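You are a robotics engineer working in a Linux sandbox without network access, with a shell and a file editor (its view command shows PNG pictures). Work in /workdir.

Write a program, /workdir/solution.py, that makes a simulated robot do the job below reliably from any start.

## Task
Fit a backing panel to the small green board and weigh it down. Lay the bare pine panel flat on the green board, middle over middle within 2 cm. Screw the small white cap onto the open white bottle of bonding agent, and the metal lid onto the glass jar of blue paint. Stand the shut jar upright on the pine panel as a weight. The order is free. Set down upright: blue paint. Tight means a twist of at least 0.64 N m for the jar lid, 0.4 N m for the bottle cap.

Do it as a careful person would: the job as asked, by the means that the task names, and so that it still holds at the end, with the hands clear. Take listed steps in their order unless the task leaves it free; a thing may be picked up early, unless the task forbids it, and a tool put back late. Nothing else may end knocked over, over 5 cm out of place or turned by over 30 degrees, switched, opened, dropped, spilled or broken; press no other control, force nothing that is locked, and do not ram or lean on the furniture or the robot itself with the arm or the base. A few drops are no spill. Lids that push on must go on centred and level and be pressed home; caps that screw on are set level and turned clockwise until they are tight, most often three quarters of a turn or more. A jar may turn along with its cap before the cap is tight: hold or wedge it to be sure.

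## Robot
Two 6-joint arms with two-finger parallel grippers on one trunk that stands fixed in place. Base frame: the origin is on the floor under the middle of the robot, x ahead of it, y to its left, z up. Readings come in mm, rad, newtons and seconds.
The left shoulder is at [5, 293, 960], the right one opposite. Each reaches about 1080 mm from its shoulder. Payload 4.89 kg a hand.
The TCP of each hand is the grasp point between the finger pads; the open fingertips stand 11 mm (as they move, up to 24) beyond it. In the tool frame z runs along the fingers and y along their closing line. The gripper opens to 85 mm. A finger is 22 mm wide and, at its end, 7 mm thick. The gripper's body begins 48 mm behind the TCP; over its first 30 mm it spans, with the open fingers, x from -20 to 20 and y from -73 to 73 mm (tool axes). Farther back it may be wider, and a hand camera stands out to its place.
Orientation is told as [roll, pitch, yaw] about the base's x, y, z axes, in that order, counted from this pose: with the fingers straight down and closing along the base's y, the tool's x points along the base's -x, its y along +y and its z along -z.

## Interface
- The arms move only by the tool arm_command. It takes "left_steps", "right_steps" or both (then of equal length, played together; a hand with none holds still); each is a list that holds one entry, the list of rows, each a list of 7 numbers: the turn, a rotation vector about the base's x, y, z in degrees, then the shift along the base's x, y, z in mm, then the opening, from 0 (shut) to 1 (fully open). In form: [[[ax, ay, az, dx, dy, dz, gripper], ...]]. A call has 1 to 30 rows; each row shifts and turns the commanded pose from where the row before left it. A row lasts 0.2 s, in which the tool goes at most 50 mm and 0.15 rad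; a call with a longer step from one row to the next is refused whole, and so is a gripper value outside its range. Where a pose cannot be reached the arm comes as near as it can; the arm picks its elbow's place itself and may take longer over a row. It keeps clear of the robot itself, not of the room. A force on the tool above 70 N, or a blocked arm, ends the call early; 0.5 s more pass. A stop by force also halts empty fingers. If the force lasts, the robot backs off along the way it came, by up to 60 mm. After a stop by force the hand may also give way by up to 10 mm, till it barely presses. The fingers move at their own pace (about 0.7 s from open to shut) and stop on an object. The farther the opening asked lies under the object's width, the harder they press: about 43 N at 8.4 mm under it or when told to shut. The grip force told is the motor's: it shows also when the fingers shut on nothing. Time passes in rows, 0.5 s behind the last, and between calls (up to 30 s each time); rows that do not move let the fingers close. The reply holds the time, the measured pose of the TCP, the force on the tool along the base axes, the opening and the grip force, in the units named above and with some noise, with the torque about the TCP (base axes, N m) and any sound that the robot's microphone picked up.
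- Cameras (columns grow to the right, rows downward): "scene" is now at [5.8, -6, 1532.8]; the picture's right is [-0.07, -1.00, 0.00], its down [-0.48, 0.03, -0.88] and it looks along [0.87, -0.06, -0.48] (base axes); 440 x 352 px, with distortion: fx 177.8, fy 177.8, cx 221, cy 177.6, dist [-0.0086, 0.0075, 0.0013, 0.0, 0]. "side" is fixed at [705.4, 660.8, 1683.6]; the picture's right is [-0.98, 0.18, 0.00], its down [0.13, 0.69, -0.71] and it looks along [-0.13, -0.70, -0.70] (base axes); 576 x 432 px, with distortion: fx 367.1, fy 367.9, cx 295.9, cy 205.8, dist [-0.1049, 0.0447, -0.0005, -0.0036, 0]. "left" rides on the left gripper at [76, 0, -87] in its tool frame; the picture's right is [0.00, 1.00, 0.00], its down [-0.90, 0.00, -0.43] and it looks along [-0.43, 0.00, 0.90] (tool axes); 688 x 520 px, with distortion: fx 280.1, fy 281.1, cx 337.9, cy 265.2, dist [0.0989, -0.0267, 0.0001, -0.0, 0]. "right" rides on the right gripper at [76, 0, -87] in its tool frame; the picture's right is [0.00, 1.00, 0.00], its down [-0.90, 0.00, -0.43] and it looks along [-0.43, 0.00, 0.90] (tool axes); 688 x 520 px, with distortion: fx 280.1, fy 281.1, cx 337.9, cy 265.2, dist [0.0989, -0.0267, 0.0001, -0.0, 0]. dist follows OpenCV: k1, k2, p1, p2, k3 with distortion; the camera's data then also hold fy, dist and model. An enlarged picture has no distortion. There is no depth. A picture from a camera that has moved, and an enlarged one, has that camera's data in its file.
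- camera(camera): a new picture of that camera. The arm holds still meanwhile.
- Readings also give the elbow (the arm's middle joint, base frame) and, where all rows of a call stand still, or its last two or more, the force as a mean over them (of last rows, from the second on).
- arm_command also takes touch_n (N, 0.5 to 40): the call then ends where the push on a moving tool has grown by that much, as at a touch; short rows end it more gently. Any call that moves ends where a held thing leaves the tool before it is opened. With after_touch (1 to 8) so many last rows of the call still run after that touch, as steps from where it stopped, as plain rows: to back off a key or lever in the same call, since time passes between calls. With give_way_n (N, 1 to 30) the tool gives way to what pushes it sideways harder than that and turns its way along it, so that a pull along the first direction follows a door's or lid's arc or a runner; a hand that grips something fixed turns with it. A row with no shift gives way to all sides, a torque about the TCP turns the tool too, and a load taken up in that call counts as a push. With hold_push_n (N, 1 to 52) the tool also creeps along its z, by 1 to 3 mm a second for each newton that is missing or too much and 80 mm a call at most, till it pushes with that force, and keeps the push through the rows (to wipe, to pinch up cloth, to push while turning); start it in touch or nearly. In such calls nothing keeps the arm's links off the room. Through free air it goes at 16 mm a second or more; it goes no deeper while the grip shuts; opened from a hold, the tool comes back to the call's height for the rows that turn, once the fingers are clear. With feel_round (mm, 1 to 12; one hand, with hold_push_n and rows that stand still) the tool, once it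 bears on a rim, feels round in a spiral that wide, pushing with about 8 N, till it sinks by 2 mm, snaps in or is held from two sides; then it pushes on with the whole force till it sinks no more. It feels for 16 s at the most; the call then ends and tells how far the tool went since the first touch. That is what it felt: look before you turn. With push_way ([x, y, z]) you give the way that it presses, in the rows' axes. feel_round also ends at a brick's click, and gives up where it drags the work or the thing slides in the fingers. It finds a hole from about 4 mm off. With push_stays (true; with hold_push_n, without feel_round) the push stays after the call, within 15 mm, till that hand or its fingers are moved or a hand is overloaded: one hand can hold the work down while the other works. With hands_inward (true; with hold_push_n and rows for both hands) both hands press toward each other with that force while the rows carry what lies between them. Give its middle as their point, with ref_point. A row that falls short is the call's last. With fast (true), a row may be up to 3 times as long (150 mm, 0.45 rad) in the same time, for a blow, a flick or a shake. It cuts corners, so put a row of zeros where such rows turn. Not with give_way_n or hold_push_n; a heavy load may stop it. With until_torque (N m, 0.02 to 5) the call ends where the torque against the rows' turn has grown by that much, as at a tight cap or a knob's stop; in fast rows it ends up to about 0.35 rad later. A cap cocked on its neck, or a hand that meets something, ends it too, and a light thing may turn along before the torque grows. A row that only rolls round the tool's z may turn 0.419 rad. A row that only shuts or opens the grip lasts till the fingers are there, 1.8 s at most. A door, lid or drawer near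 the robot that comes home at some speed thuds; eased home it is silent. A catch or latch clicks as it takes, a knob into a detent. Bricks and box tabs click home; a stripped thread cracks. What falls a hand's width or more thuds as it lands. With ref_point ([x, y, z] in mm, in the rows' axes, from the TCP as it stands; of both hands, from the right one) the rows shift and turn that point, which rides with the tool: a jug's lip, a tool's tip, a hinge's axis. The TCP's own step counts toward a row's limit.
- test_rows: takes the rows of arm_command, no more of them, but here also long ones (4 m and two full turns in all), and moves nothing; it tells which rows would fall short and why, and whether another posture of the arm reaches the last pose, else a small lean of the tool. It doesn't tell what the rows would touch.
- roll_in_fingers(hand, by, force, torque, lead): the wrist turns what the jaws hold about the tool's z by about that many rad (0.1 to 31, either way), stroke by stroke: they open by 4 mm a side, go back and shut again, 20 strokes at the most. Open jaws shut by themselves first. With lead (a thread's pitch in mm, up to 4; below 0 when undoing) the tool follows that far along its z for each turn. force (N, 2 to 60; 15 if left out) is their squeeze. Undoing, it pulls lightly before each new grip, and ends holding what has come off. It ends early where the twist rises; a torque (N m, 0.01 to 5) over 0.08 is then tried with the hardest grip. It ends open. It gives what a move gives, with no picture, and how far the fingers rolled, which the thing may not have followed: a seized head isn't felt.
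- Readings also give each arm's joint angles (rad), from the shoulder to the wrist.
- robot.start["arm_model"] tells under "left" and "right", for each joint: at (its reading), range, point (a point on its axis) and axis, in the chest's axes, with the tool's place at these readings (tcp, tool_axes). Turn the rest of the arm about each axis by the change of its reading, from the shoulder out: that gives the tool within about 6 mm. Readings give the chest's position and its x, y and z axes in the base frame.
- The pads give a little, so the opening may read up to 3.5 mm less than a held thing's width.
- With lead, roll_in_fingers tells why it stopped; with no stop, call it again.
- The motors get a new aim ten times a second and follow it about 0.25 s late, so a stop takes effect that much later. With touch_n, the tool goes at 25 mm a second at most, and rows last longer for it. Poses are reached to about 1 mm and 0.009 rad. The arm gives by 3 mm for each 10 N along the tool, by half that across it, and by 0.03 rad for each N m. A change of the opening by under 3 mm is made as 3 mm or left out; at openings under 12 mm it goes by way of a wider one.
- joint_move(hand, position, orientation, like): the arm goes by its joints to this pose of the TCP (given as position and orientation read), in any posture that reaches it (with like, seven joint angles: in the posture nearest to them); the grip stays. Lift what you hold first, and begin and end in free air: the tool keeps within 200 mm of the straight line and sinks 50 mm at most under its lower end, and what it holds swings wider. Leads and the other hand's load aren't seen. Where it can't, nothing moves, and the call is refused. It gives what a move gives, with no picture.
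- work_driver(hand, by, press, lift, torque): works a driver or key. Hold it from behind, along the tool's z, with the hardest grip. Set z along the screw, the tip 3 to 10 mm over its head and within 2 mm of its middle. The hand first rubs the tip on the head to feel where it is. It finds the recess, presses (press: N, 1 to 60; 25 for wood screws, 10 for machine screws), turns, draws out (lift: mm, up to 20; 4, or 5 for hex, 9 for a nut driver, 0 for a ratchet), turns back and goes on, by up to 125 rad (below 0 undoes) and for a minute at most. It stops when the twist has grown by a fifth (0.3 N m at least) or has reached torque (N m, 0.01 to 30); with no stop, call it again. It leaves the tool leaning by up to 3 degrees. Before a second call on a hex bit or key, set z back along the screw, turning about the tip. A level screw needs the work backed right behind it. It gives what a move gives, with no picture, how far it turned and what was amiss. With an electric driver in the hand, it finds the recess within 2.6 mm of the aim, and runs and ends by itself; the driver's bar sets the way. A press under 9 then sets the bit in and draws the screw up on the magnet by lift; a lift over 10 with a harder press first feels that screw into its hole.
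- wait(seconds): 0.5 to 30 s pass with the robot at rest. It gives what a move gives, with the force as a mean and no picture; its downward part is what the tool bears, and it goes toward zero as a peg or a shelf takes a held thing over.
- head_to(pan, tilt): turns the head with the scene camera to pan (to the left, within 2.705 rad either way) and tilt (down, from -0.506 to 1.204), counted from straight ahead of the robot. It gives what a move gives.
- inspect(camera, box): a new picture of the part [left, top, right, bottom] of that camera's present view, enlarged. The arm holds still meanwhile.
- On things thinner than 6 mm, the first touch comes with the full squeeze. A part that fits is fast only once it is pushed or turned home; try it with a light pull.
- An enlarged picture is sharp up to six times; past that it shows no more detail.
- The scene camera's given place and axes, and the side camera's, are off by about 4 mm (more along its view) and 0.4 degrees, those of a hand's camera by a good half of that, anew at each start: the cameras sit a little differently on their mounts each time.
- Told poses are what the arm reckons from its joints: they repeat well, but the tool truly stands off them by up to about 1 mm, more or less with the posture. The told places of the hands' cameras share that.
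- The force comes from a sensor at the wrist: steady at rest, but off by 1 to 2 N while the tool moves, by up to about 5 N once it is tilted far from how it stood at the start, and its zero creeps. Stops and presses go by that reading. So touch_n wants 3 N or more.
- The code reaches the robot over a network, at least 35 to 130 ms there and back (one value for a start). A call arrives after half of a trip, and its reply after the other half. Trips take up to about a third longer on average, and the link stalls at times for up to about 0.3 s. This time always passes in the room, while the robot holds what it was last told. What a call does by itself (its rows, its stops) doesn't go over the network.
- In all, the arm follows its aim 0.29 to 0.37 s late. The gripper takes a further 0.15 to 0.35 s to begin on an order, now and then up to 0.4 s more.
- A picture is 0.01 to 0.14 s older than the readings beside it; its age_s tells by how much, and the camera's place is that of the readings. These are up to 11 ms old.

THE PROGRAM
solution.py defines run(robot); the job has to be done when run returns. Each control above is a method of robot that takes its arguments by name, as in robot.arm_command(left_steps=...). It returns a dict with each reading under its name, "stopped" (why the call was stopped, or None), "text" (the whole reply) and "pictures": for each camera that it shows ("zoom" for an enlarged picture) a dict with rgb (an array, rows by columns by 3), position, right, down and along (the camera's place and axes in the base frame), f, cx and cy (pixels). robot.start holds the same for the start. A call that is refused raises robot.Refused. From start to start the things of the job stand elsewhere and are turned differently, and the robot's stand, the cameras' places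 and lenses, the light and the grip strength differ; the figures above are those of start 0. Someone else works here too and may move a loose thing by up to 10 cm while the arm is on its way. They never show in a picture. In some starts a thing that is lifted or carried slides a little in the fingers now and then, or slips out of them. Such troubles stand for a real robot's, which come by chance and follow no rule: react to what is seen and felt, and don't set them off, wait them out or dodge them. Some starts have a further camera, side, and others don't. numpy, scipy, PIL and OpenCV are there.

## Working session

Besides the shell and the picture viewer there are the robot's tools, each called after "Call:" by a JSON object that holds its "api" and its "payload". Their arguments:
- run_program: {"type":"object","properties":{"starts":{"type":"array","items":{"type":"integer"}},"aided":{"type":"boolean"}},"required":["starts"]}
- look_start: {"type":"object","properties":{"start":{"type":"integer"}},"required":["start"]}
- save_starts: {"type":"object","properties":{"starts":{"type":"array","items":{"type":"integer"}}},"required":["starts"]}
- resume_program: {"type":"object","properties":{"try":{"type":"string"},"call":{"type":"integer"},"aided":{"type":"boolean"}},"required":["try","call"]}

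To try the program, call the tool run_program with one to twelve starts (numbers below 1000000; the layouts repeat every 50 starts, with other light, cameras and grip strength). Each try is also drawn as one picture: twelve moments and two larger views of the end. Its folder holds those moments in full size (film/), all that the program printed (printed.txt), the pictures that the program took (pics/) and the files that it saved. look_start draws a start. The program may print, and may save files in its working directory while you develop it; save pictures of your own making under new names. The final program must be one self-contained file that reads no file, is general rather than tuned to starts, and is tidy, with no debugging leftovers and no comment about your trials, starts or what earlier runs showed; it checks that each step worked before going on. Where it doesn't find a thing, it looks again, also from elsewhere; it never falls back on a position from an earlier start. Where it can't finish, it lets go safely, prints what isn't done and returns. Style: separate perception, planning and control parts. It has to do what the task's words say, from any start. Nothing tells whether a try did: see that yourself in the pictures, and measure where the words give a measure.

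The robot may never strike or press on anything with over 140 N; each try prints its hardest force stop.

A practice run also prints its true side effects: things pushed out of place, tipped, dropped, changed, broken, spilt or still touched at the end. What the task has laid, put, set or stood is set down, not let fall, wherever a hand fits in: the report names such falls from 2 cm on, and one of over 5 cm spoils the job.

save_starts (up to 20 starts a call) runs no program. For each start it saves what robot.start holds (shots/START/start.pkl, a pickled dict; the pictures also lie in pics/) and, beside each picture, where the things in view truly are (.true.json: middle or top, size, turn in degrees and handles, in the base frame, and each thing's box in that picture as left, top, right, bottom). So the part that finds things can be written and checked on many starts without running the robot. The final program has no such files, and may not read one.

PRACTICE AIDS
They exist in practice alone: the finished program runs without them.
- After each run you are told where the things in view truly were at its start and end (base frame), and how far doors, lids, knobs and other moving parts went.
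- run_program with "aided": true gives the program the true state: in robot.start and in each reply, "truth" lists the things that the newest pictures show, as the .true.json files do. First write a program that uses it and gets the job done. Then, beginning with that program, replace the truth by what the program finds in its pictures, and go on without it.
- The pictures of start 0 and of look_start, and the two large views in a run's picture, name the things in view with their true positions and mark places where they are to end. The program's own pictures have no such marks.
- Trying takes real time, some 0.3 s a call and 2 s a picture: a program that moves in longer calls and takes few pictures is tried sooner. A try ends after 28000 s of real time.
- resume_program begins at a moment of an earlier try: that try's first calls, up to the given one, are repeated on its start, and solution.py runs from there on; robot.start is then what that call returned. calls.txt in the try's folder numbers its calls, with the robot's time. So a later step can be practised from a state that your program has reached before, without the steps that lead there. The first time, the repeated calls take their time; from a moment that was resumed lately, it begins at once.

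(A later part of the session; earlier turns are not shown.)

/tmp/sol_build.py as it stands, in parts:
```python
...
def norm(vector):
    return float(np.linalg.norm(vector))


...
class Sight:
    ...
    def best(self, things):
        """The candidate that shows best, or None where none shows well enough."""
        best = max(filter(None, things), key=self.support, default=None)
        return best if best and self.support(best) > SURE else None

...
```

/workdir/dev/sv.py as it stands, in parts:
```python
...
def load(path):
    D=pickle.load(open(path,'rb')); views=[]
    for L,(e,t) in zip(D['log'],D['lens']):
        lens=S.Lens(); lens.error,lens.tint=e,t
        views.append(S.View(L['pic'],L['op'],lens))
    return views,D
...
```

Call:
{"api": "run_program", "payload": {"starts": [1000,1007,1013,1019,1024,1028,1033,1040,1043,1045,1046,1047]}}

```text
start 1000: the program ran to its end; ended at 523 s after 244 calls; force stops 0; side effects: none; picture: runs/042_start1000/film.png
truly, at the start (base frame, mm): pine sample board middle [670.0, -250.0, 994.0], turned 180.0 degrees; green sample board middle [666.0, 279.0, 919.0], turned -21.0 degrees; spare bonding agent bottle middle [761.0, -49.0, 976.0], turned -41.0 degrees; blue paint jar middle [862.0, 124.0, 961.0], turned 179.0 degrees; jar lid middle [630.0, 150.0, 917.0], turned -180.0 degrees; wax polish tin middle [670.0, -250.0, 945.0], turned 180.0 degrees; sponge middle [658.0, 420.0, 926.0]; bottle cap middle [650.0, -50.0, 918.0], turned -180.0 degrees
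truly, at the end (base frame, mm): pine sample board middle [639.0, 268.0, 938.0], turned 155.0 degrees; green sample board middle [639.0, 267.0, 919.0], turned -25.0 degrees; spare bonding agent bottle middle [761.0, -49.0, 976.0], turned -36.0 degrees; blue paint jar middle [638.0, 268.0, 999.0], turned 176.0 degrees; jar lid middle [638.0, 268.0, 1047.0], turned -81.0 degrees; sponge middle [658.0, 420.0, 926.0]; wax polish tin lid middle [670.0, -250.0, 983.0], turned 180.0 degrees; wax polish tin middle [670.0, -250.0, 945.0], turned 180.0 degrees
truly, parts that move: desk fan vanes turns from 0 (shut) to 180 (open) degrees: 0 at the start, 0 to 0 on the way, 0 at the end; desk fan speed dial turns from 0 (shut) to 120 (open) degrees: 0 at the start, 0 to 0 on the way, 0 at the end; cleaner spray bottle trigger turns from 0 (shut) to 20 (open) degrees: -0 at the start, -0 to -0 on the way, -0 at the end; top right counter drawer slides from 0 (shut) to 475 (open) mm: 0 at the start, 0 to 0 on the way, 0 at the end; second right counter drawer slides from 0 (shut) to 475 (open) mm: 0 at the start, 0 to 0 on the way, 0 at the end; left counter cupboard door turns from 0 (shut) to 94 (open) degrees: 0 at the start, 0 to 0 on the way, 0 at the end
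The jar lid is tight at 0.94 N m.
The bottle cap is tight at 0.57 N m.
The job is done.

start 1007: the program ran to its end; ended at 510 s after 244 calls; force stops 0; side effects: none; picture: runs/042_start1007/film.png
truly, at the start (base frame, mm): pine sample board middle [670.0, -300.0, 994.0], turned 180.0 degrees; green sample board middle [698.0, 242.0, 919.0], turned -8.0 degrees; spare bonding agent bottle middle [708.0, -12.0, 976.0], turned -120.0 degrees; blue paint jar middle [928.0, 5.0, 961.0], turned -30.0 degrees; bottle cap middle [650.0, -100.0, 918.0], turned -180.0 degrees; wax polish tin middle [670.0, -300.0, 945.0], turned 180.0 degrees; jar lid middle [630.0, 100.0, 917.0], turned -180.0 degrees; sponge middle [658.0, 370.0, 926.0]
truly, at the end (base frame, mm): pine sample board middle [699.0, 241.0, 938.0], turned 173.0 degrees; green sample board middle [698.0, 242.0, 919.0], turned -7.0 degrees; spare bonding agent bottle middle [707.0, -11.0, 976.0], turned -127.0 degrees; blue paint jar middle [698.0, 241.0, 999.0], turned -33.0 degrees; wax polish tin lid middle [670.0, -300.0, 983.0], turned 180.0 degrees; jar lid middle [698.0, 241.0, 1047.0], turned -79.0 degrees; sponge middle [658.0, 370.0, 926.0]; wax polish tin middle [670.0, -300.0, 945.0], turned 180.0 degrees
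truly, parts that move: desk fan vanes turns from 0 (shut) to 180 (open) degrees: 0 at the start, 0 to 0 on the way, 0 at the end; desk fan speed dial turns from 0 (shut) to 120 (open) degrees: 0 at the start, 0 to 0 on the way, 0 at the end; cleaner spray bottle trigger turns from 0 (shut) to 20 (open) degrees: -0 at the start, -0 to -0 on the way, -0 at the end; top right counter drawer slides from 0 (shut) to 475 (open) mm: 0 at the start, 0 to 0 on the way, 0 at the end; second right counter drawer slides from 0 (shut) to 475 (open) mm: 0 at the start, 0 to 0 on the way, 0 at the end; left counter cupboard door turns from 0 (shut) to 94 (open) degrees: 0 at the start, 0 to 0 on the way, 0 at the end
The jar lid is tight at 0.93 N m.
The bottle cap is tight at 0.56 N m.
The job is done.

start 1013: the program ran to its end; ended at 510 s after 239 calls; force stops 0; side effects: none; picture: runs/042_start1013/film.png
truly, at the start (base frame, mm): pine sample board middle [670.0, -300.0, 994.0], turned 180.0 degrees; green sample board middle [650.0, 250.0, 919.0], turned -180.0 degrees; spare bonding agent bottle middle [815.0, -391.0, 976.0], turned 81.0 degrees; blue paint jar middle [837.0, 18.0, 961.0], turned -41.0 degrees; jar lid middle [630.0, 100.0, 917.0], turned -180.0 degrees; sponge middle [658.0, 370.0, 926.0]; bottle cap middle [650.0, -100.0, 918.0], turned -180.0 degrees
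truly, at the end (base frame, mm): pine sample board middle [650.0, 249.0, 938.0], turned -180.0 degrees; green sample board middle [650.0, 250.0, 919.0], turned -180.0 degrees; spare bonding agent bottle middle [816.0, -391.0, 976.0], turned 82.0 degrees; blue paint jar middle [651.0, 250.0, 999.0], turned -41.0 degrees; jar lid middle [651.0, 250.0, 1047.0], turned -79.0 degrees; wax polish tin lid middle [670.0, -300.0, 983.0], turned -180.0 degrees; sponge middle [658.0, 370.0, 926.0]; wax polish tin middle [670.0, -300.0, 945.0], turned -180.0 degrees
truly, parts that move: desk fan vanes turns from 0 (shut) to 180 (open) degrees: 0 at the start, 0 to 0 on the way, 0 at the end; desk fan speed dial turns from 0 (shut) to 120 (open) degrees: 0 at the start, 0 to 0 on the way, 0 at the end; cleaner spray bottle trigger turns from 0 (shut) to 20 (open) degrees: -0 at the start, -0 to -0 on the way, -0 at the end; top right counter drawer slides from 0 (shut) to 475 (open) mm: 0 at the start, 0 to 0 on the way, 0 at the end; second right counter drawer slides from 0 (shut) to 475 (open) mm: 0 at the start, 0 to 0 on the way, 0 at the end; left counter cupboard door turns from 0 (shut) to 94 (open) degrees: 0 at the start, 0 to 0 on the way, 0 at the end
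The jar lid is tight at 0.95 N m.
The bottle cap is tight at 0.58 N m.
The job is done.

start 1019: the program ran to its end; ended at 633 s after 290 calls; force stops 0; side effects: none; picture: runs/042_start1019/film.png
truly, at the start (base frame, mm): pine sample board middle [670.0, -250.0, 994.0], turned 180.0 degrees; green sample board middle [650.0, 300.0, 919.0], turned -180.0 degrees; spare bonding agent bottle middle [725.0, -101.0, 976.0], turned -67.0 degrees; blue paint jar middle [922.0, -29.0, 961.0], turned -96.0 degrees
truly, at the end (base frame, mm): pine sample board middle [652.0, 301.0, 938.0], turned 180.0 degrees; green sample board middle [650.0, 300.0, 919.0], turned -180.0 degrees; spare bonding agent bottle middle [729.0, -90.0, 976.0], turned -54.0 degrees; blue paint jar middle [651.0, 300.0, 999.0], turned -118.0 degrees; jar lid middle [651.0, 300.0, 1047.0], turned -77.0 degrees; sponge middle [658.0, 420.0, 926.0]; wax polish tin lid middle [670.0, -250.0, 983.0], turned 180.0 degrees; wax polish tin middle [670.0, -250.0, 945.0], turned 180.0 degrees
truly, parts that move: desk fan vanes turns from 0 (shut) to 180 (open) degrees: 0 at the start, 0 to 0 on the way, 0 at the end; desk fan speed dial turns from 0 (shut) to 120 (open) degrees: 0 at the start, 0 to 0 on the way, 0 at the end; cleaner spray bottle trigger turns from 0 (shut) to 20 (open) degrees: -0 at the start, -0 to -0 on the way, -0 at the end; top right counter drawer slides from 0 (shut) to 475 (open) mm: 0 at the start, 0 to 0 on the way, 0 at the end; second right counter drawer slides from 0 (shut) to 475 (open) mm: 0 at the start, 0 to 0 on the way, 0 at the end; left counter cupboard door turns from 0 (shut) to 94 (open) degrees: 0 at the start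, 0 to 0 on the way, 0 at the end
Trouble: stopped in row 9 (right hand): the held thing left the tool; the commanded pose is now the measured one
Trouble: stopped in row 11 (left hand): the held thing left the tool; the commanded pose is now the measured one
The bottle cap is tight at 0.57 N m.
The jar lid is tight at 0.99 N m.
The job is done.

start 1024: the program ran to its end; ended at 523 s after 242 calls; force stops 0; side effects: none; picture: runs/042_start1024/film.png
truly, at the start (base frame, mm): pine sample board middle [670.0, -150.0, 994.0], turned 180.0 degrees; green sample board middle [610.0, 399.0, 919.0], turned 179.0 degrees; spare bonding agent bottle middle [771.0, -279.0, 976.0], turned -68.0 degrees; blue paint jar middle [955.0, 73.0, 961.0], turned 64.0 degrees; wax polish tin middle [670.0, -150.0, 945.0], turned 180.0 degrees; jar lid middle [630.0, 250.0, 917.0], turned 180.0 degrees; desk fan vanes middle [858.0, -464.0, 1175.0], turned to 0.0 degrees (shut 0.0, open 180.0)
truly, at the end (base frame, mm): pine sample board middle [612.0, 399.0, 938.0], turned 179.0 degrees; green sample board middle [610.0, 399.0, 919.0], turned 179.0 degrees; spare bonding agent bottle middle [771.0, -280.0, 976.0], turned -66.0 degrees; blue paint jar middle [614.0, 397.0, 999.0], turned 61.0 degrees; jar lid middle [614.0, 397.0, 1047.0], turned -81.0 degrees; sponge middle [658.0, 521.0, 926.0]; bottle cap middle [771.0, -280.0, 1040.0], turned 104.0 degrees
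truly, parts that move: desk fan vanes turns from 0 (shut) to 180 (open) degrees: 0 at the start, 0 to 0 on the way, 0 at the end; desk fan speed dial turns from 0 (shut) to 120 (open) degrees: 0 at the start, 0 to 0 on the way, 0 at the end; top right counter drawer slides from 0 (shut) to 475 (open) mm: 0 at the start, 0 to 0 on the way, 0 at the end; cleaner spray bottle trigger turns from 0 (shut) to 20 (open) degrees: -0 at the start, -0 to -0 on the way, -0 at the end; second right counter drawer slides from 0 (shut) to 475 (open) mm: 0 at the start, 0 to 0 on the way, 0 at the end; left counter cupboard door turns from 0 (shut) to 94 (open) degrees: 0 at the start, 0 to 0 on the way, 0 at the end
The jar lid is tight at 0.91 N m.
The bottle cap is tight at 0.56 N m.
The job is done.

start 1028: the program ran to its end; ended at 785 s after 370 calls; force stops 0; side effects: none; picture: runs/042_start1028/film.png
truly, at the start (base frame, mm): pine sample board middle [670.0, -200.0, 994.0], turned 180.0 degrees; green sample board middle [743.0, 268.0, 919.0], turned -91.0 degrees; spare bonding agent bottle middle [725.0, 71.0, 976.0], turned -102.0 degrees; blue paint jar middle [900.0, 34.0, 961.0], turned -31.0 degrees
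truly, at the end (base frame, mm): pine sample board middle [745.0, 181.0, 938.0], turned 87.0 degrees; green sample board middle [745.0, 181.0, 919.0], turned -93.0 degrees; spare bonding agent bottle middle [711.0, 48.0, 976.0], turned -100.0 degrees; blue paint jar middle [747.0, 180.0, 999.0], turned -35.0 degrees; sponge middle [658.0, 470.0, 926.0]; wax polish tin lid middle [670.0, -200.0, 983.0], turned 180.0 degrees
truly, parts that move: desk fan vanes turns from 0 (shut) to 180 (open) degrees: 0 at the start, 0 to 0 on the way, 0 at the end; desk fan speed dial turns from 0 (shut) to 120 (open) degrees: 0 at the start, 0 to 0 on the way, 0 at the end; top right counter drawer slides from 0 (shut) to 475 (open) mm: 0 at the start, 0 to 0 on the way, 0 at the end; cleaner spray bottle trigger turns from 0 (shut) to 20 (open) degrees: -0 at the start, -0 to -0 on the way, -0 at the end; second right counter drawer slides from 0 (shut) to 475 (open) mm: 0 at the start, 0 to 0 on the way, 0 at the end; left counter cupboard door turns from 0 (shut) to 94 (open) degrees: 0 at the start, 0 to 0 on the way, 0 at the end
The jar lid is tight at 0.91 N m.
The bottle cap is tight at 0.61 N m.
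Trouble: the green board has been moved
The job is done.

start 1033: the program ran to its end; ended at 523 s after 242 calls; force stops 0; side effects: none; picture: runs/042_start1033/film.png
truly, at the start (base frame, mm): pine sample board middle [670.0, -250.0, 994.0], turned 180.0 degrees; green sample board middle [650.0, 300.0, 919.0], turned 180.0 degrees; spare bonding agent bottle middle [837.0, -173.0, 976.0], turned -152.0 degrees; blue paint jar middle [803.0, 68.0, 961.0], turned -38.0 degrees; wax polish tin middle [670.0, -250.0, 945.0], turned 180.0 degrees; jar lid middle [630.0, 150.0, 917.0], turned 180.0 degrees
truly, at the end (base frame, mm): pine sample board middle [651.0, 301.0, 938.0], turned 180.0 degrees; green sample board middle [650.0, 300.0, 919.0], turned 180.0 degrees; spare bonding agent bottle middle [837.0, -174.0, 976.0], turned -154.0 degrees; blue paint jar middle [651.0, 300.0, 999.0], turned -36.0 degrees; jar lid middle [651.0, 300.0, 1047.0], turned -78.0 degrees; sponge middle [658.0, 420.0, 926.0]; wax polish tin lid middle [670.0, -250.0, 983.0], turned 180.0 degrees; wax polish tin middle [670.0, -250.0, 945.0], turned 180.0 degrees
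truly, parts that move: desk fan vanes turns from 0 (shut) to 180 (open) degrees: 0 at the start, 0 to 0 on the way, 0 at the end; desk fan speed dial turns from 0 (shut) to 120 (open) degrees: 0 at the start, 0 to 0 on the way, 0 at the end; cleaner spray bottle trigger turns from 0 (shut) to 20 (open) degrees: -0 at the start, -0 to -0 on the way, -0 at the end; top right counter drawer slides from 0 (shut) to 475 (open) mm: 0 at the start, 0 to 0 on the way, 0 at the end; second right counter drawer slides from 0 (shut) to 475 (open) mm: 0 at the start, 0 to 0 on the way, 0 at the end; left counter cupboard door turns from 0 (shut) to 94 (open) degrees: 0 at the start, 0 to 0 on the way, 0 at the end
The jar lid is tight at 0.94 N m.
The bottle cap is tight at 0.60 N m.
The job is done.

start 1040: the program ran to its end; ended at 594 s after 263 calls; force stops 0; side effects: none; picture: runs/042_start1040/film.png
truly, at the start (base frame, mm): pine sample board middle [670.0, -300.0, 994.0], turned 180.0 degrees; green sample board middle [801.0, 75.0, 919.0], turned 27.0 degrees; spare bonding agent bottle middle [885.0, -327.0, 976.0], turned -26.0 degrees; blue paint jar middle [941.0, -144.0, 961.0], turned 8.0 degrees; jar lid middle [630.0, 100.0, 917.0], turned 180.0 degrees; wax polish tin middle [670.0, -300.0, 945.0], turned 180.0 degrees; bottle cap middle [650.0, -100.0, 918.0], turned 180.0 degrees
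truly, at the end (base frame, mm): pine sample board middle [796.0, 74.0, 938.0], turned -153.0 degrees; green sample board middle [801.0, 75.0, 919.0], turned 27.0 degrees; spare bonding agent bottle middle [886.0, -328.0, 976.0], turned -45.0 degrees; blue paint jar middle [796.0, 73.0, 999.0], turned 11.0 degrees; wax polish tin lid middle [670.0, -300.0, 983.0], turned 180.0 degrees; sponge middle [658.0, 370.0, 926.0]; wax polish tin middle [670.0, -300.0, 945.0], turned 180.0 degrees
truly, parts that move: desk fan vanes turns from 0 (shut) to 180 (open) degrees: 0 at the start, 0 to 0 on the way, 0 at the end; desk fan speed dial turns from 0 (shut) to 120 (open) degrees: 0 at the start, 0 to 0 on the way, 0 at the end; cleaner spray bottle trigger turns from 0 (shut) to 20 (open) degrees: -0 at the start, -0 to -0 on the way, -0 at the end; top right counter drawer slides from 0 (shut) to 475 (open) mm: 0 at the start, 0 to 0 on the way, 0 at the end; second right counter drawer slides from 0 (shut) to 475 (open) mm: 0 at the start, 0 to 0 on the way, 0 at the end; left counter cupboard door turns from 0 (shut) to 94 (open) degrees: 0 at the start, 0 to 0 on the way, 0 at the end
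The jar lid is tight at 0.92 N m.
Trouble: stopped in row 10 (right hand): the held thing left the tool; the commanded pose is now the measured one
The bottle cap is tight at 0.59 N m.
The job is done.

start 1043: the program ran to its end; ended at 612 s after 283 calls; force stops 0; side effects: none; picture: runs/042_start1043/film.png
truly, at the start (base frame, mm): pine sample board middle [670.0, -300.0, 994.0], turned 180.0 degrees; green sample board middle [599.0, 248.0, 919.0], turned -3.0 degrees; spare bonding agent bottle middle [870.0, -79.0, 976.0], turned 156.0 degrees; blue paint jar middle [720.0, -15.0, 961.0], turned -160.0 degrees; wax polish tin middle [670.0, -300.0, 945.0], turned 180.0 degrees; jar lid middle [630.0, 100.0, 917.0], turned 180.0 degrees; bottle cap middle [650.0, -100.0, 918.0], turned 180.0 degrees
truly, at the end (base frame, mm): pine sample board middle [673.0, 194.0, 938.0], turned -179.0 degrees; green sample board middle [670.0, 196.0, 919.0], turned 1.0 degrees; spare bonding agent bottle middle [871.0, -78.0, 976.0], turned 155.0 degrees; blue paint jar middle [674.0, 194.0, 999.0], turned -170.0 degrees; wax polish tin lid middle [670.0, -300.0, 983.0], turned -180.0 degrees; sponge middle [658.0, 370.0, 926.0]; jar lid middle [674.0, 194.0, 1047.0], turned -162.0 degrees; wax polish tin middle [670.0, -300.0, 945.0], turned -180.0 degrees
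truly, parts that move: desk fan vanes turns from 0 (shut) to 180 (open) degrees: 0 at the start, 0 to 0 on the way, 0 at the end; desk fan speed dial turns from 0 (shut) to 120 (open) degrees: 0 at the start, 0 to 0 on the way, 0 at the end; top right counter drawer slides from 0 (shut) to 475 (open) mm: 0 at the start, 0 to 0 on the way, 0 at the end; second right counter drawer slides from 0 (shut) to 475 (open) mm: 0 at the start, 0 to 0 on the way, 0 at the end; cleaner spray bottle trigger turns from 0 (shut) to 20 (open) degrees: -0 at the start, -0 to -0 on the way, -0 at the end; left counter cupboard door turns from 0 (shut) to 94 (open) degrees: 0 at the start, 0 to 0 on the way, 0 at the end
Trouble: the green board has been moved
The jar lid is tight at 0.92 N m.
The bottle cap is tight at 0.59 N m.
The job is done.

start 1045: the program ran to its end; ended at 576 s after 266 calls; force stops 0; side effects: none; picture: runs/042_start1045/film.png
truly, at the start (base frame, mm): pine sample board middle [670.0, -250.0, 994.0], turned 180.0 degrees; green sample board middle [814.0, 442.0, 919.0], turned 159.0 degrees; spare bonding agent bottle middle [760.0, -351.0, 976.0], turned 26.0 degrees; blue paint jar middle [901.0, 138.0, 961.0], turned 74.0 degrees; wax polish tin middle [670.0, -250.0, 945.0], turned 180.0 degrees; bottle cap middle [650.0, -50.0, 918.0], turned 180.0 degrees; jar lid middle [630.0, 150.0, 917.0], turned 180.0 degrees
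truly, at the end (base frame, mm): pine sample board middle [811.0, 443.0, 938.0], turned 158.0 degrees; green sample board middle [814.0, 442.0, 919.0], turned 159.0 degrees; spare bonding agent bottle middle [760.0, -352.0, 976.0], turned 24.0 degrees; blue paint jar middle [813.0, 443.0, 999.0], turned 71.0 degrees; sponge middle [658.0, 420.0, 926.0]; wax polish tin lid middle [670.0, -250.0, 983.0], turned 180.0 degrees; bottle cap middle [760.0, -352.0, 1040.0], turned 101.0 degrees; wax polish tin middle [670.0, -250.0, 945.0], turned 180.0 degrees
truly, parts that move: desk fan vanes turns from 0 (shut) to 180 (open) degrees: 0 at the start, 0 to 0 on the way, 0 at the end; desk fan speed dial turns from 0 (shut) to 120 (open) degrees: 0 at the start, 0 to 0 on the way, 0 at the end; cleaner spray bottle trigger turns from 0 (shut) to 20 (open) degrees: -0 at the start, -0 to -0 on the way, -0 at the end; top right counter drawer slides from 0 (shut) to 475 (open) mm: 0 at the start, 0 to 0 on the way, 0 at the end; second right counter drawer slides from 0 (shut) to 475 (open) mm: 0 at the start, 0 to 0 on the way, 0 at the end; left counter cupboard door turns from 0 (shut) to 94 (open) degrees: 0 at the start, 0 to 0 on the way, 0 at the end
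The jar lid is tight at 0.91 N m.
Trouble: stopped in row 29 (left hand): the held thing left the tool; the commanded pose is now the measured one
The bottle cap is tight at 0.57 N m.
The job is done.

start 1046: the program ran to its end; ended at 544 s after 236 calls; force stops 0; side effects: none; picture: runs/042_start1046/film.png
truly, at the start (base frame, mm): pine sample board middle [670.0, -250.0, 994.0], turned 180.0 degrees; green sample board middle [808.0, 436.0, 919.0], turned -102.0 degrees; spare bonding agent bottle middle [899.0, -299.0, 976.0], turned -58.0 degrees; blue paint jar middle [910.0, -53.0, 961.0], turned 115.0 degrees; wax polish tin middle [670.0, -250.0, 945.0], turned 180.0 degrees; jar lid middle [630.0, 150.0, 917.0], turned 180.0 degrees
truly, at the end (base frame, mm): pine sample board middle [807.0, 432.0, 938.0], turned -102.0 degrees; green sample board middle [808.0, 436.0, 919.0], turned -102.0 degrees; spare bonding agent bottle middle [900.0, -299.0, 976.0], turned -60.0 degrees; blue paint jar middle [808.0, 430.0, 999.0], turned 114.0 degrees; sponge middle [658.0, 420.0, 926.0]; wax polish tin lid middle [670.0, -250.0, 983.0], turned 180.0 degrees; wax polish tin middle [670.0, -250.0, 945.0], turned 180.0 degrees; jar lid middle [808.0, 430.0, 1047.0], turned -78.0 degrees
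truly, parts that move: desk fan vanes turns from 0 (shut) to 180 (open) degrees: 0 at the start, 0 to 0 on the way, 0 at the end; desk fan speed dial turns from 0 (shut) to 120 (open) degrees: 0 at the start, 0 to 0 on the way, 0 at the end; cleaner spray bottle trigger turns from 0 (shut) to 20 (open) degrees: -0 at the start, -0 to -0 on the way, -0 at the end; top right counter drawer slides from 0 (shut) to 475 (open) mm: 0 at the start, 0 to 0 on the way, 0 at the end; second right counter drawer slides from 0 (shut) to 475 (open) mm: 0 at the start, 0 to 0 on the way, 0 at the end; left counter cupboard door turns from 0 (shut) to 94 (open) degrees: 0 at the start, 0 to 0 on the way, 0 at the end
The jar lid is tight at 0.91 N m.
The bottle cap is tight at 0.57 N m.
The job is done.

start 1047: the program ran to its end; ended at 531 s after 242 calls; force stops 0; side effects: none; picture: runs/042_start1047/film.png
truly, at the start (base frame, mm): pine sample board middle [670.0, -250.0, 994.0], turned 180.0 degrees; green sample board middle [820.0, 430.0, 919.0], turned 19.0 degrees; spare bonding agent bottle middle [870.0, -157.0, 976.0], turned -29.0 degrees; blue paint jar middle [768.0, 117.0, 961.0], turned 109.0 degrees; bottle cap middle [650.0, -50.0, 918.0], turned -180.0 degrees
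truly, at the end (base frame, mm): pine sample board middle [815.0, 430.0, 938.0], turned -161.0 degrees; green sample board middle [820.0, 430.0, 919.0], turned 19.0 degrees; spare bonding agent bottle middle [871.0, -158.0, 976.0], turned -35.0 degrees; blue paint jar middle [816.0, 431.0, 999.0], turned 109.0 degrees; sponge middle [658.0, 420.0, 926.0]; wax polish tin lid middle [670.0, -250.0, 983.0], turned 180.0 degrees; wax polish tin middle [670.0, -250.0, 945.0], turned 180.0 degrees
truly, parts that move: desk fan vanes turns from 0 (shut) to 180 (open) degrees: 0 at the start, 0 to 0 on the way, 0 at the end; desk fan speed dial turns from 0 (shut) to 120 (open) degrees: 0 at the start, 0 to 0 on the way, 0 at the end; cleaner spray bottle trigger turns from 0 (shut) to 20 (open) degrees: -0 at the start, -0 to -0 on the way, -0 at the end; top right counter drawer slides from 0 (shut) to 475 (open) mm: 0 at the start, 0 to 0 on the way, 0 at the end; second right counter drawer slides from 0 (shut) to 475 (open) mm: 0 at the start, 0 to 0 on the way, 0 at the end; left counter cupboard door turns from 0 (shut) to 94 (open) degrees: 0 at the start, 0 to 0 on the way, 0 at the end
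The jar lid is tight at 0.94 N m.
The bottle cap is tight at 0.56 N m.
The job is done.
```

View /workdir/runs/042_start1019/film.png

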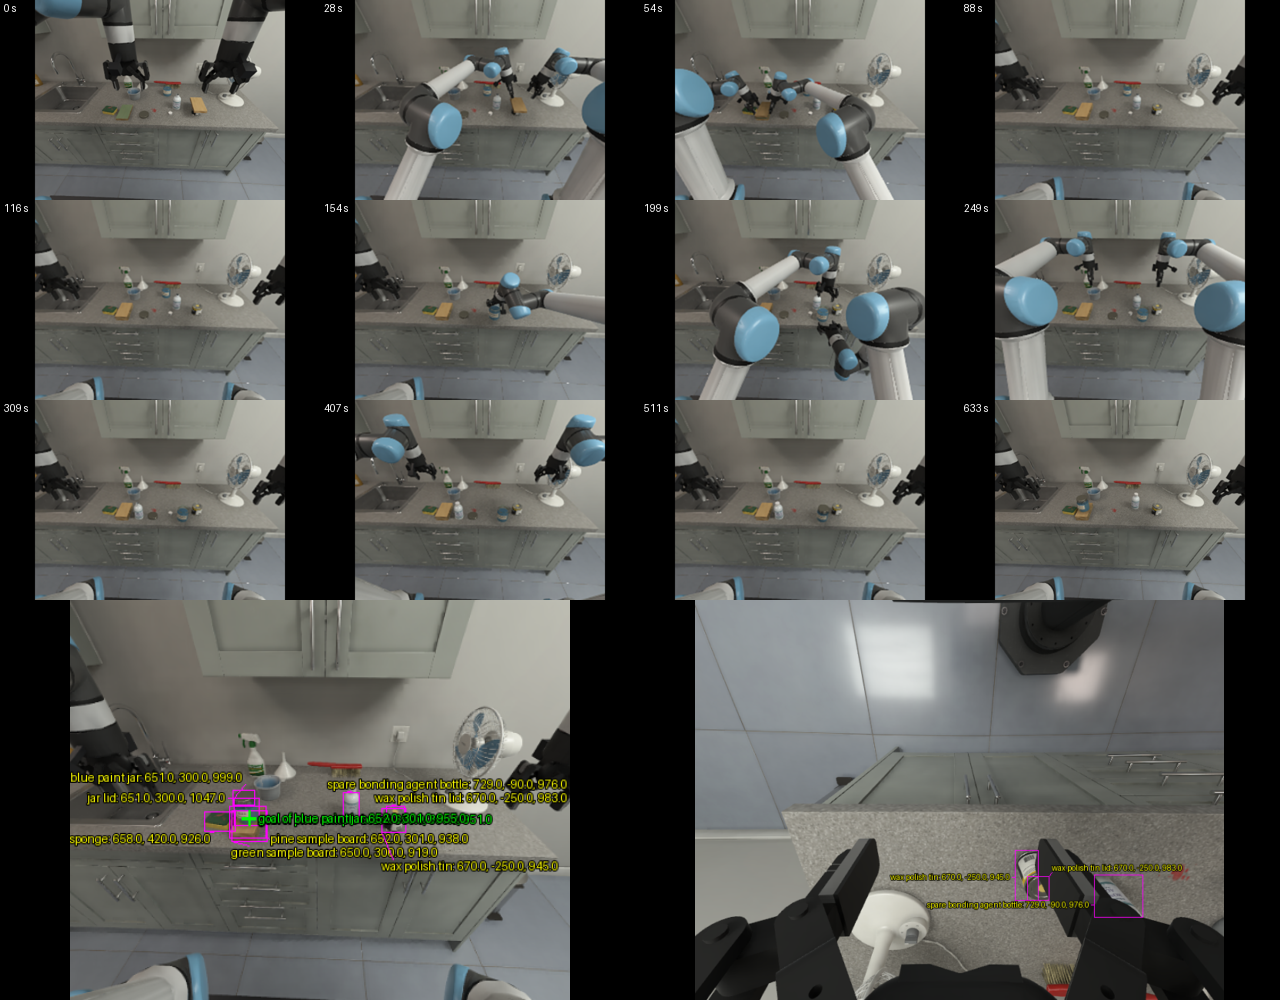

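```bash
cd /workdir; ls runs/042_start1019 runs/042_start1019/film; cat src/*.py | cmp - solution.py && echo same
```

```text
runs/042_start1019:
calls.txt
film
film.png
pics
printed.txt
solution.py

runs/042_start1019/film:
00_0s.png
01_28s.png
02_54s.png
03_88s.png
04_116s.png
05_154s.png
06_199s.png
07_249s.png
08_309s.png
09_407s.png
10_511s.png
11_633s.png
same
```

```bash
cd /workdir; ls runs/042_start1019/pics | tail -14; f=$(ls runs/042_start1019/pics/*.json | tail -1); cat $f | head -c 900; echo; cat runs/042_start1019/printed.txt | head -20; tail -3 runs/042_start1019/calls.txt | cut -c1-200
```

```text
313_right.json
313_right.png
327_left.json
327_left.png
328_right.json
328_right.png
330_left.json
330_left.png
331_right.json
331_right.png
333_left.json
333_left.png
334_right.json
334_right.png
{"position": [708.6, -304.3, 1238.8], "right": [-0.9853, 0.1706, 0.0026], "down": [0.1556, 0.892, 0.4245], "along": [0.0701, 0.4186, -0.9055], "f": 280.1, "cx": 337.9, "cy": 265.2, "fy": 281.1, "dist": [0.0989, -0.0267, 0.0001, -0.0, 0], "model": "radial", "age_s": 0.04}
Trouble: stopped in row 9 (right hand): the held thing left the tool; the commanded pose is now the measured one
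Trouble: stopped in row 11 (left hand): the held thing left the tool; the commanded pose is now the measured one
The bottle cap is tight at 0.57 N m.
The jar lid is tight at 0.99 N m.
The job is done.
288 623.3 s camera
289 623.4 s camera
290 633.1 s arm_command
```

```bash
cd /workdir; cat > dev/ends.py <<'E'
import sys,json,glob,numpy as np,cv2
# usage: ends.py RUN out.png start:bx,by:jx,jy ...
run,out=sys.argv[1:3]; tiles=[]
for a in sys.argv[3:]:
    s,b,j=a.split(':'); row=[]
    fs=sorted(glob.glob(f'runs/{run}_start{s}/pics/*.json'))[-6:]
    for xy,z,size in ((b,985,110),(j,985,120)):
        P=np.array([*map(float,xy.split(',')),z]); best=None
        for f in fs:
            c=json.load(open(f)); d=P-c['position']; l=np.array([d@c['right'],d@c['down'],d@c['along']])
            x,y=l[:2]/l[2]; r2=x*x+y*y; g=1+c['dist'][0]*r2+c['dist'][1]*r2*r2
            u,v=c['f']*x*g+c['cx'],c['fy']*y*g+c['cy']
            if l[2]>0 and 50<u<640 and 50<v<470 and not (v>230 and (130<u<270 or 410<u<550)) and v<400:
                side=np.hypot(d[0],d[1])/np.linalg.norm(d); sc=min(side,0.7)/l[2]
                if best is None or sc>best[0]: best=(sc,f,u,v,l[2],c)
        if best is None: row.append(np.zeros((200,200,3),np.uint8)); continue
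        _,f,u,v,dep,c=best; im=cv2.imread(f[:-4]+'png'); k=100/(size*c['f']/dep)
        up=np.array([c['right'][2],c['down'][2]])-np.array([(u-c['cx']),(v-c['cy'])])/c['f']*c['along'][2]
        M=cv2.getRotationMatrix2D((u,v),np.degrees(np.arctan2(up[0],-up[1])),k); M[:,2]+=[100-u,100-v]
        row.append(cv2.warpAffine(im,M,(200,200),flags=cv2.INTER_CUBIC))
    t=np.hstack(row); cv2.putText(t,s,(4,16),0,0.55,(0,255,255),2); tiles.append(t)
while len(tiles)%3: tiles.append(np.zeros_like(tiles[0]))
cv2.imwrite(out,np.vstack([np.hstack(tiles[i:i+3]) for i in range(0,len(tiles),3)]))
E
python dev/ends.py 042 /tmp/ends42.png 1000:761,-49:638,268 1007:707,-11:698,241 1013:816,-391:651,250 1019:729,-90:651,300 1024:771,-280:614,397 1028:711,48:747,180 1033:837,-174:651,300 1040:886,-328:796,73 1043:871,-78:674,194 1045:760,-352:813,443 1046:900,-299:808,430 1047:871,-158:816,431
```

```text
(no output)
```

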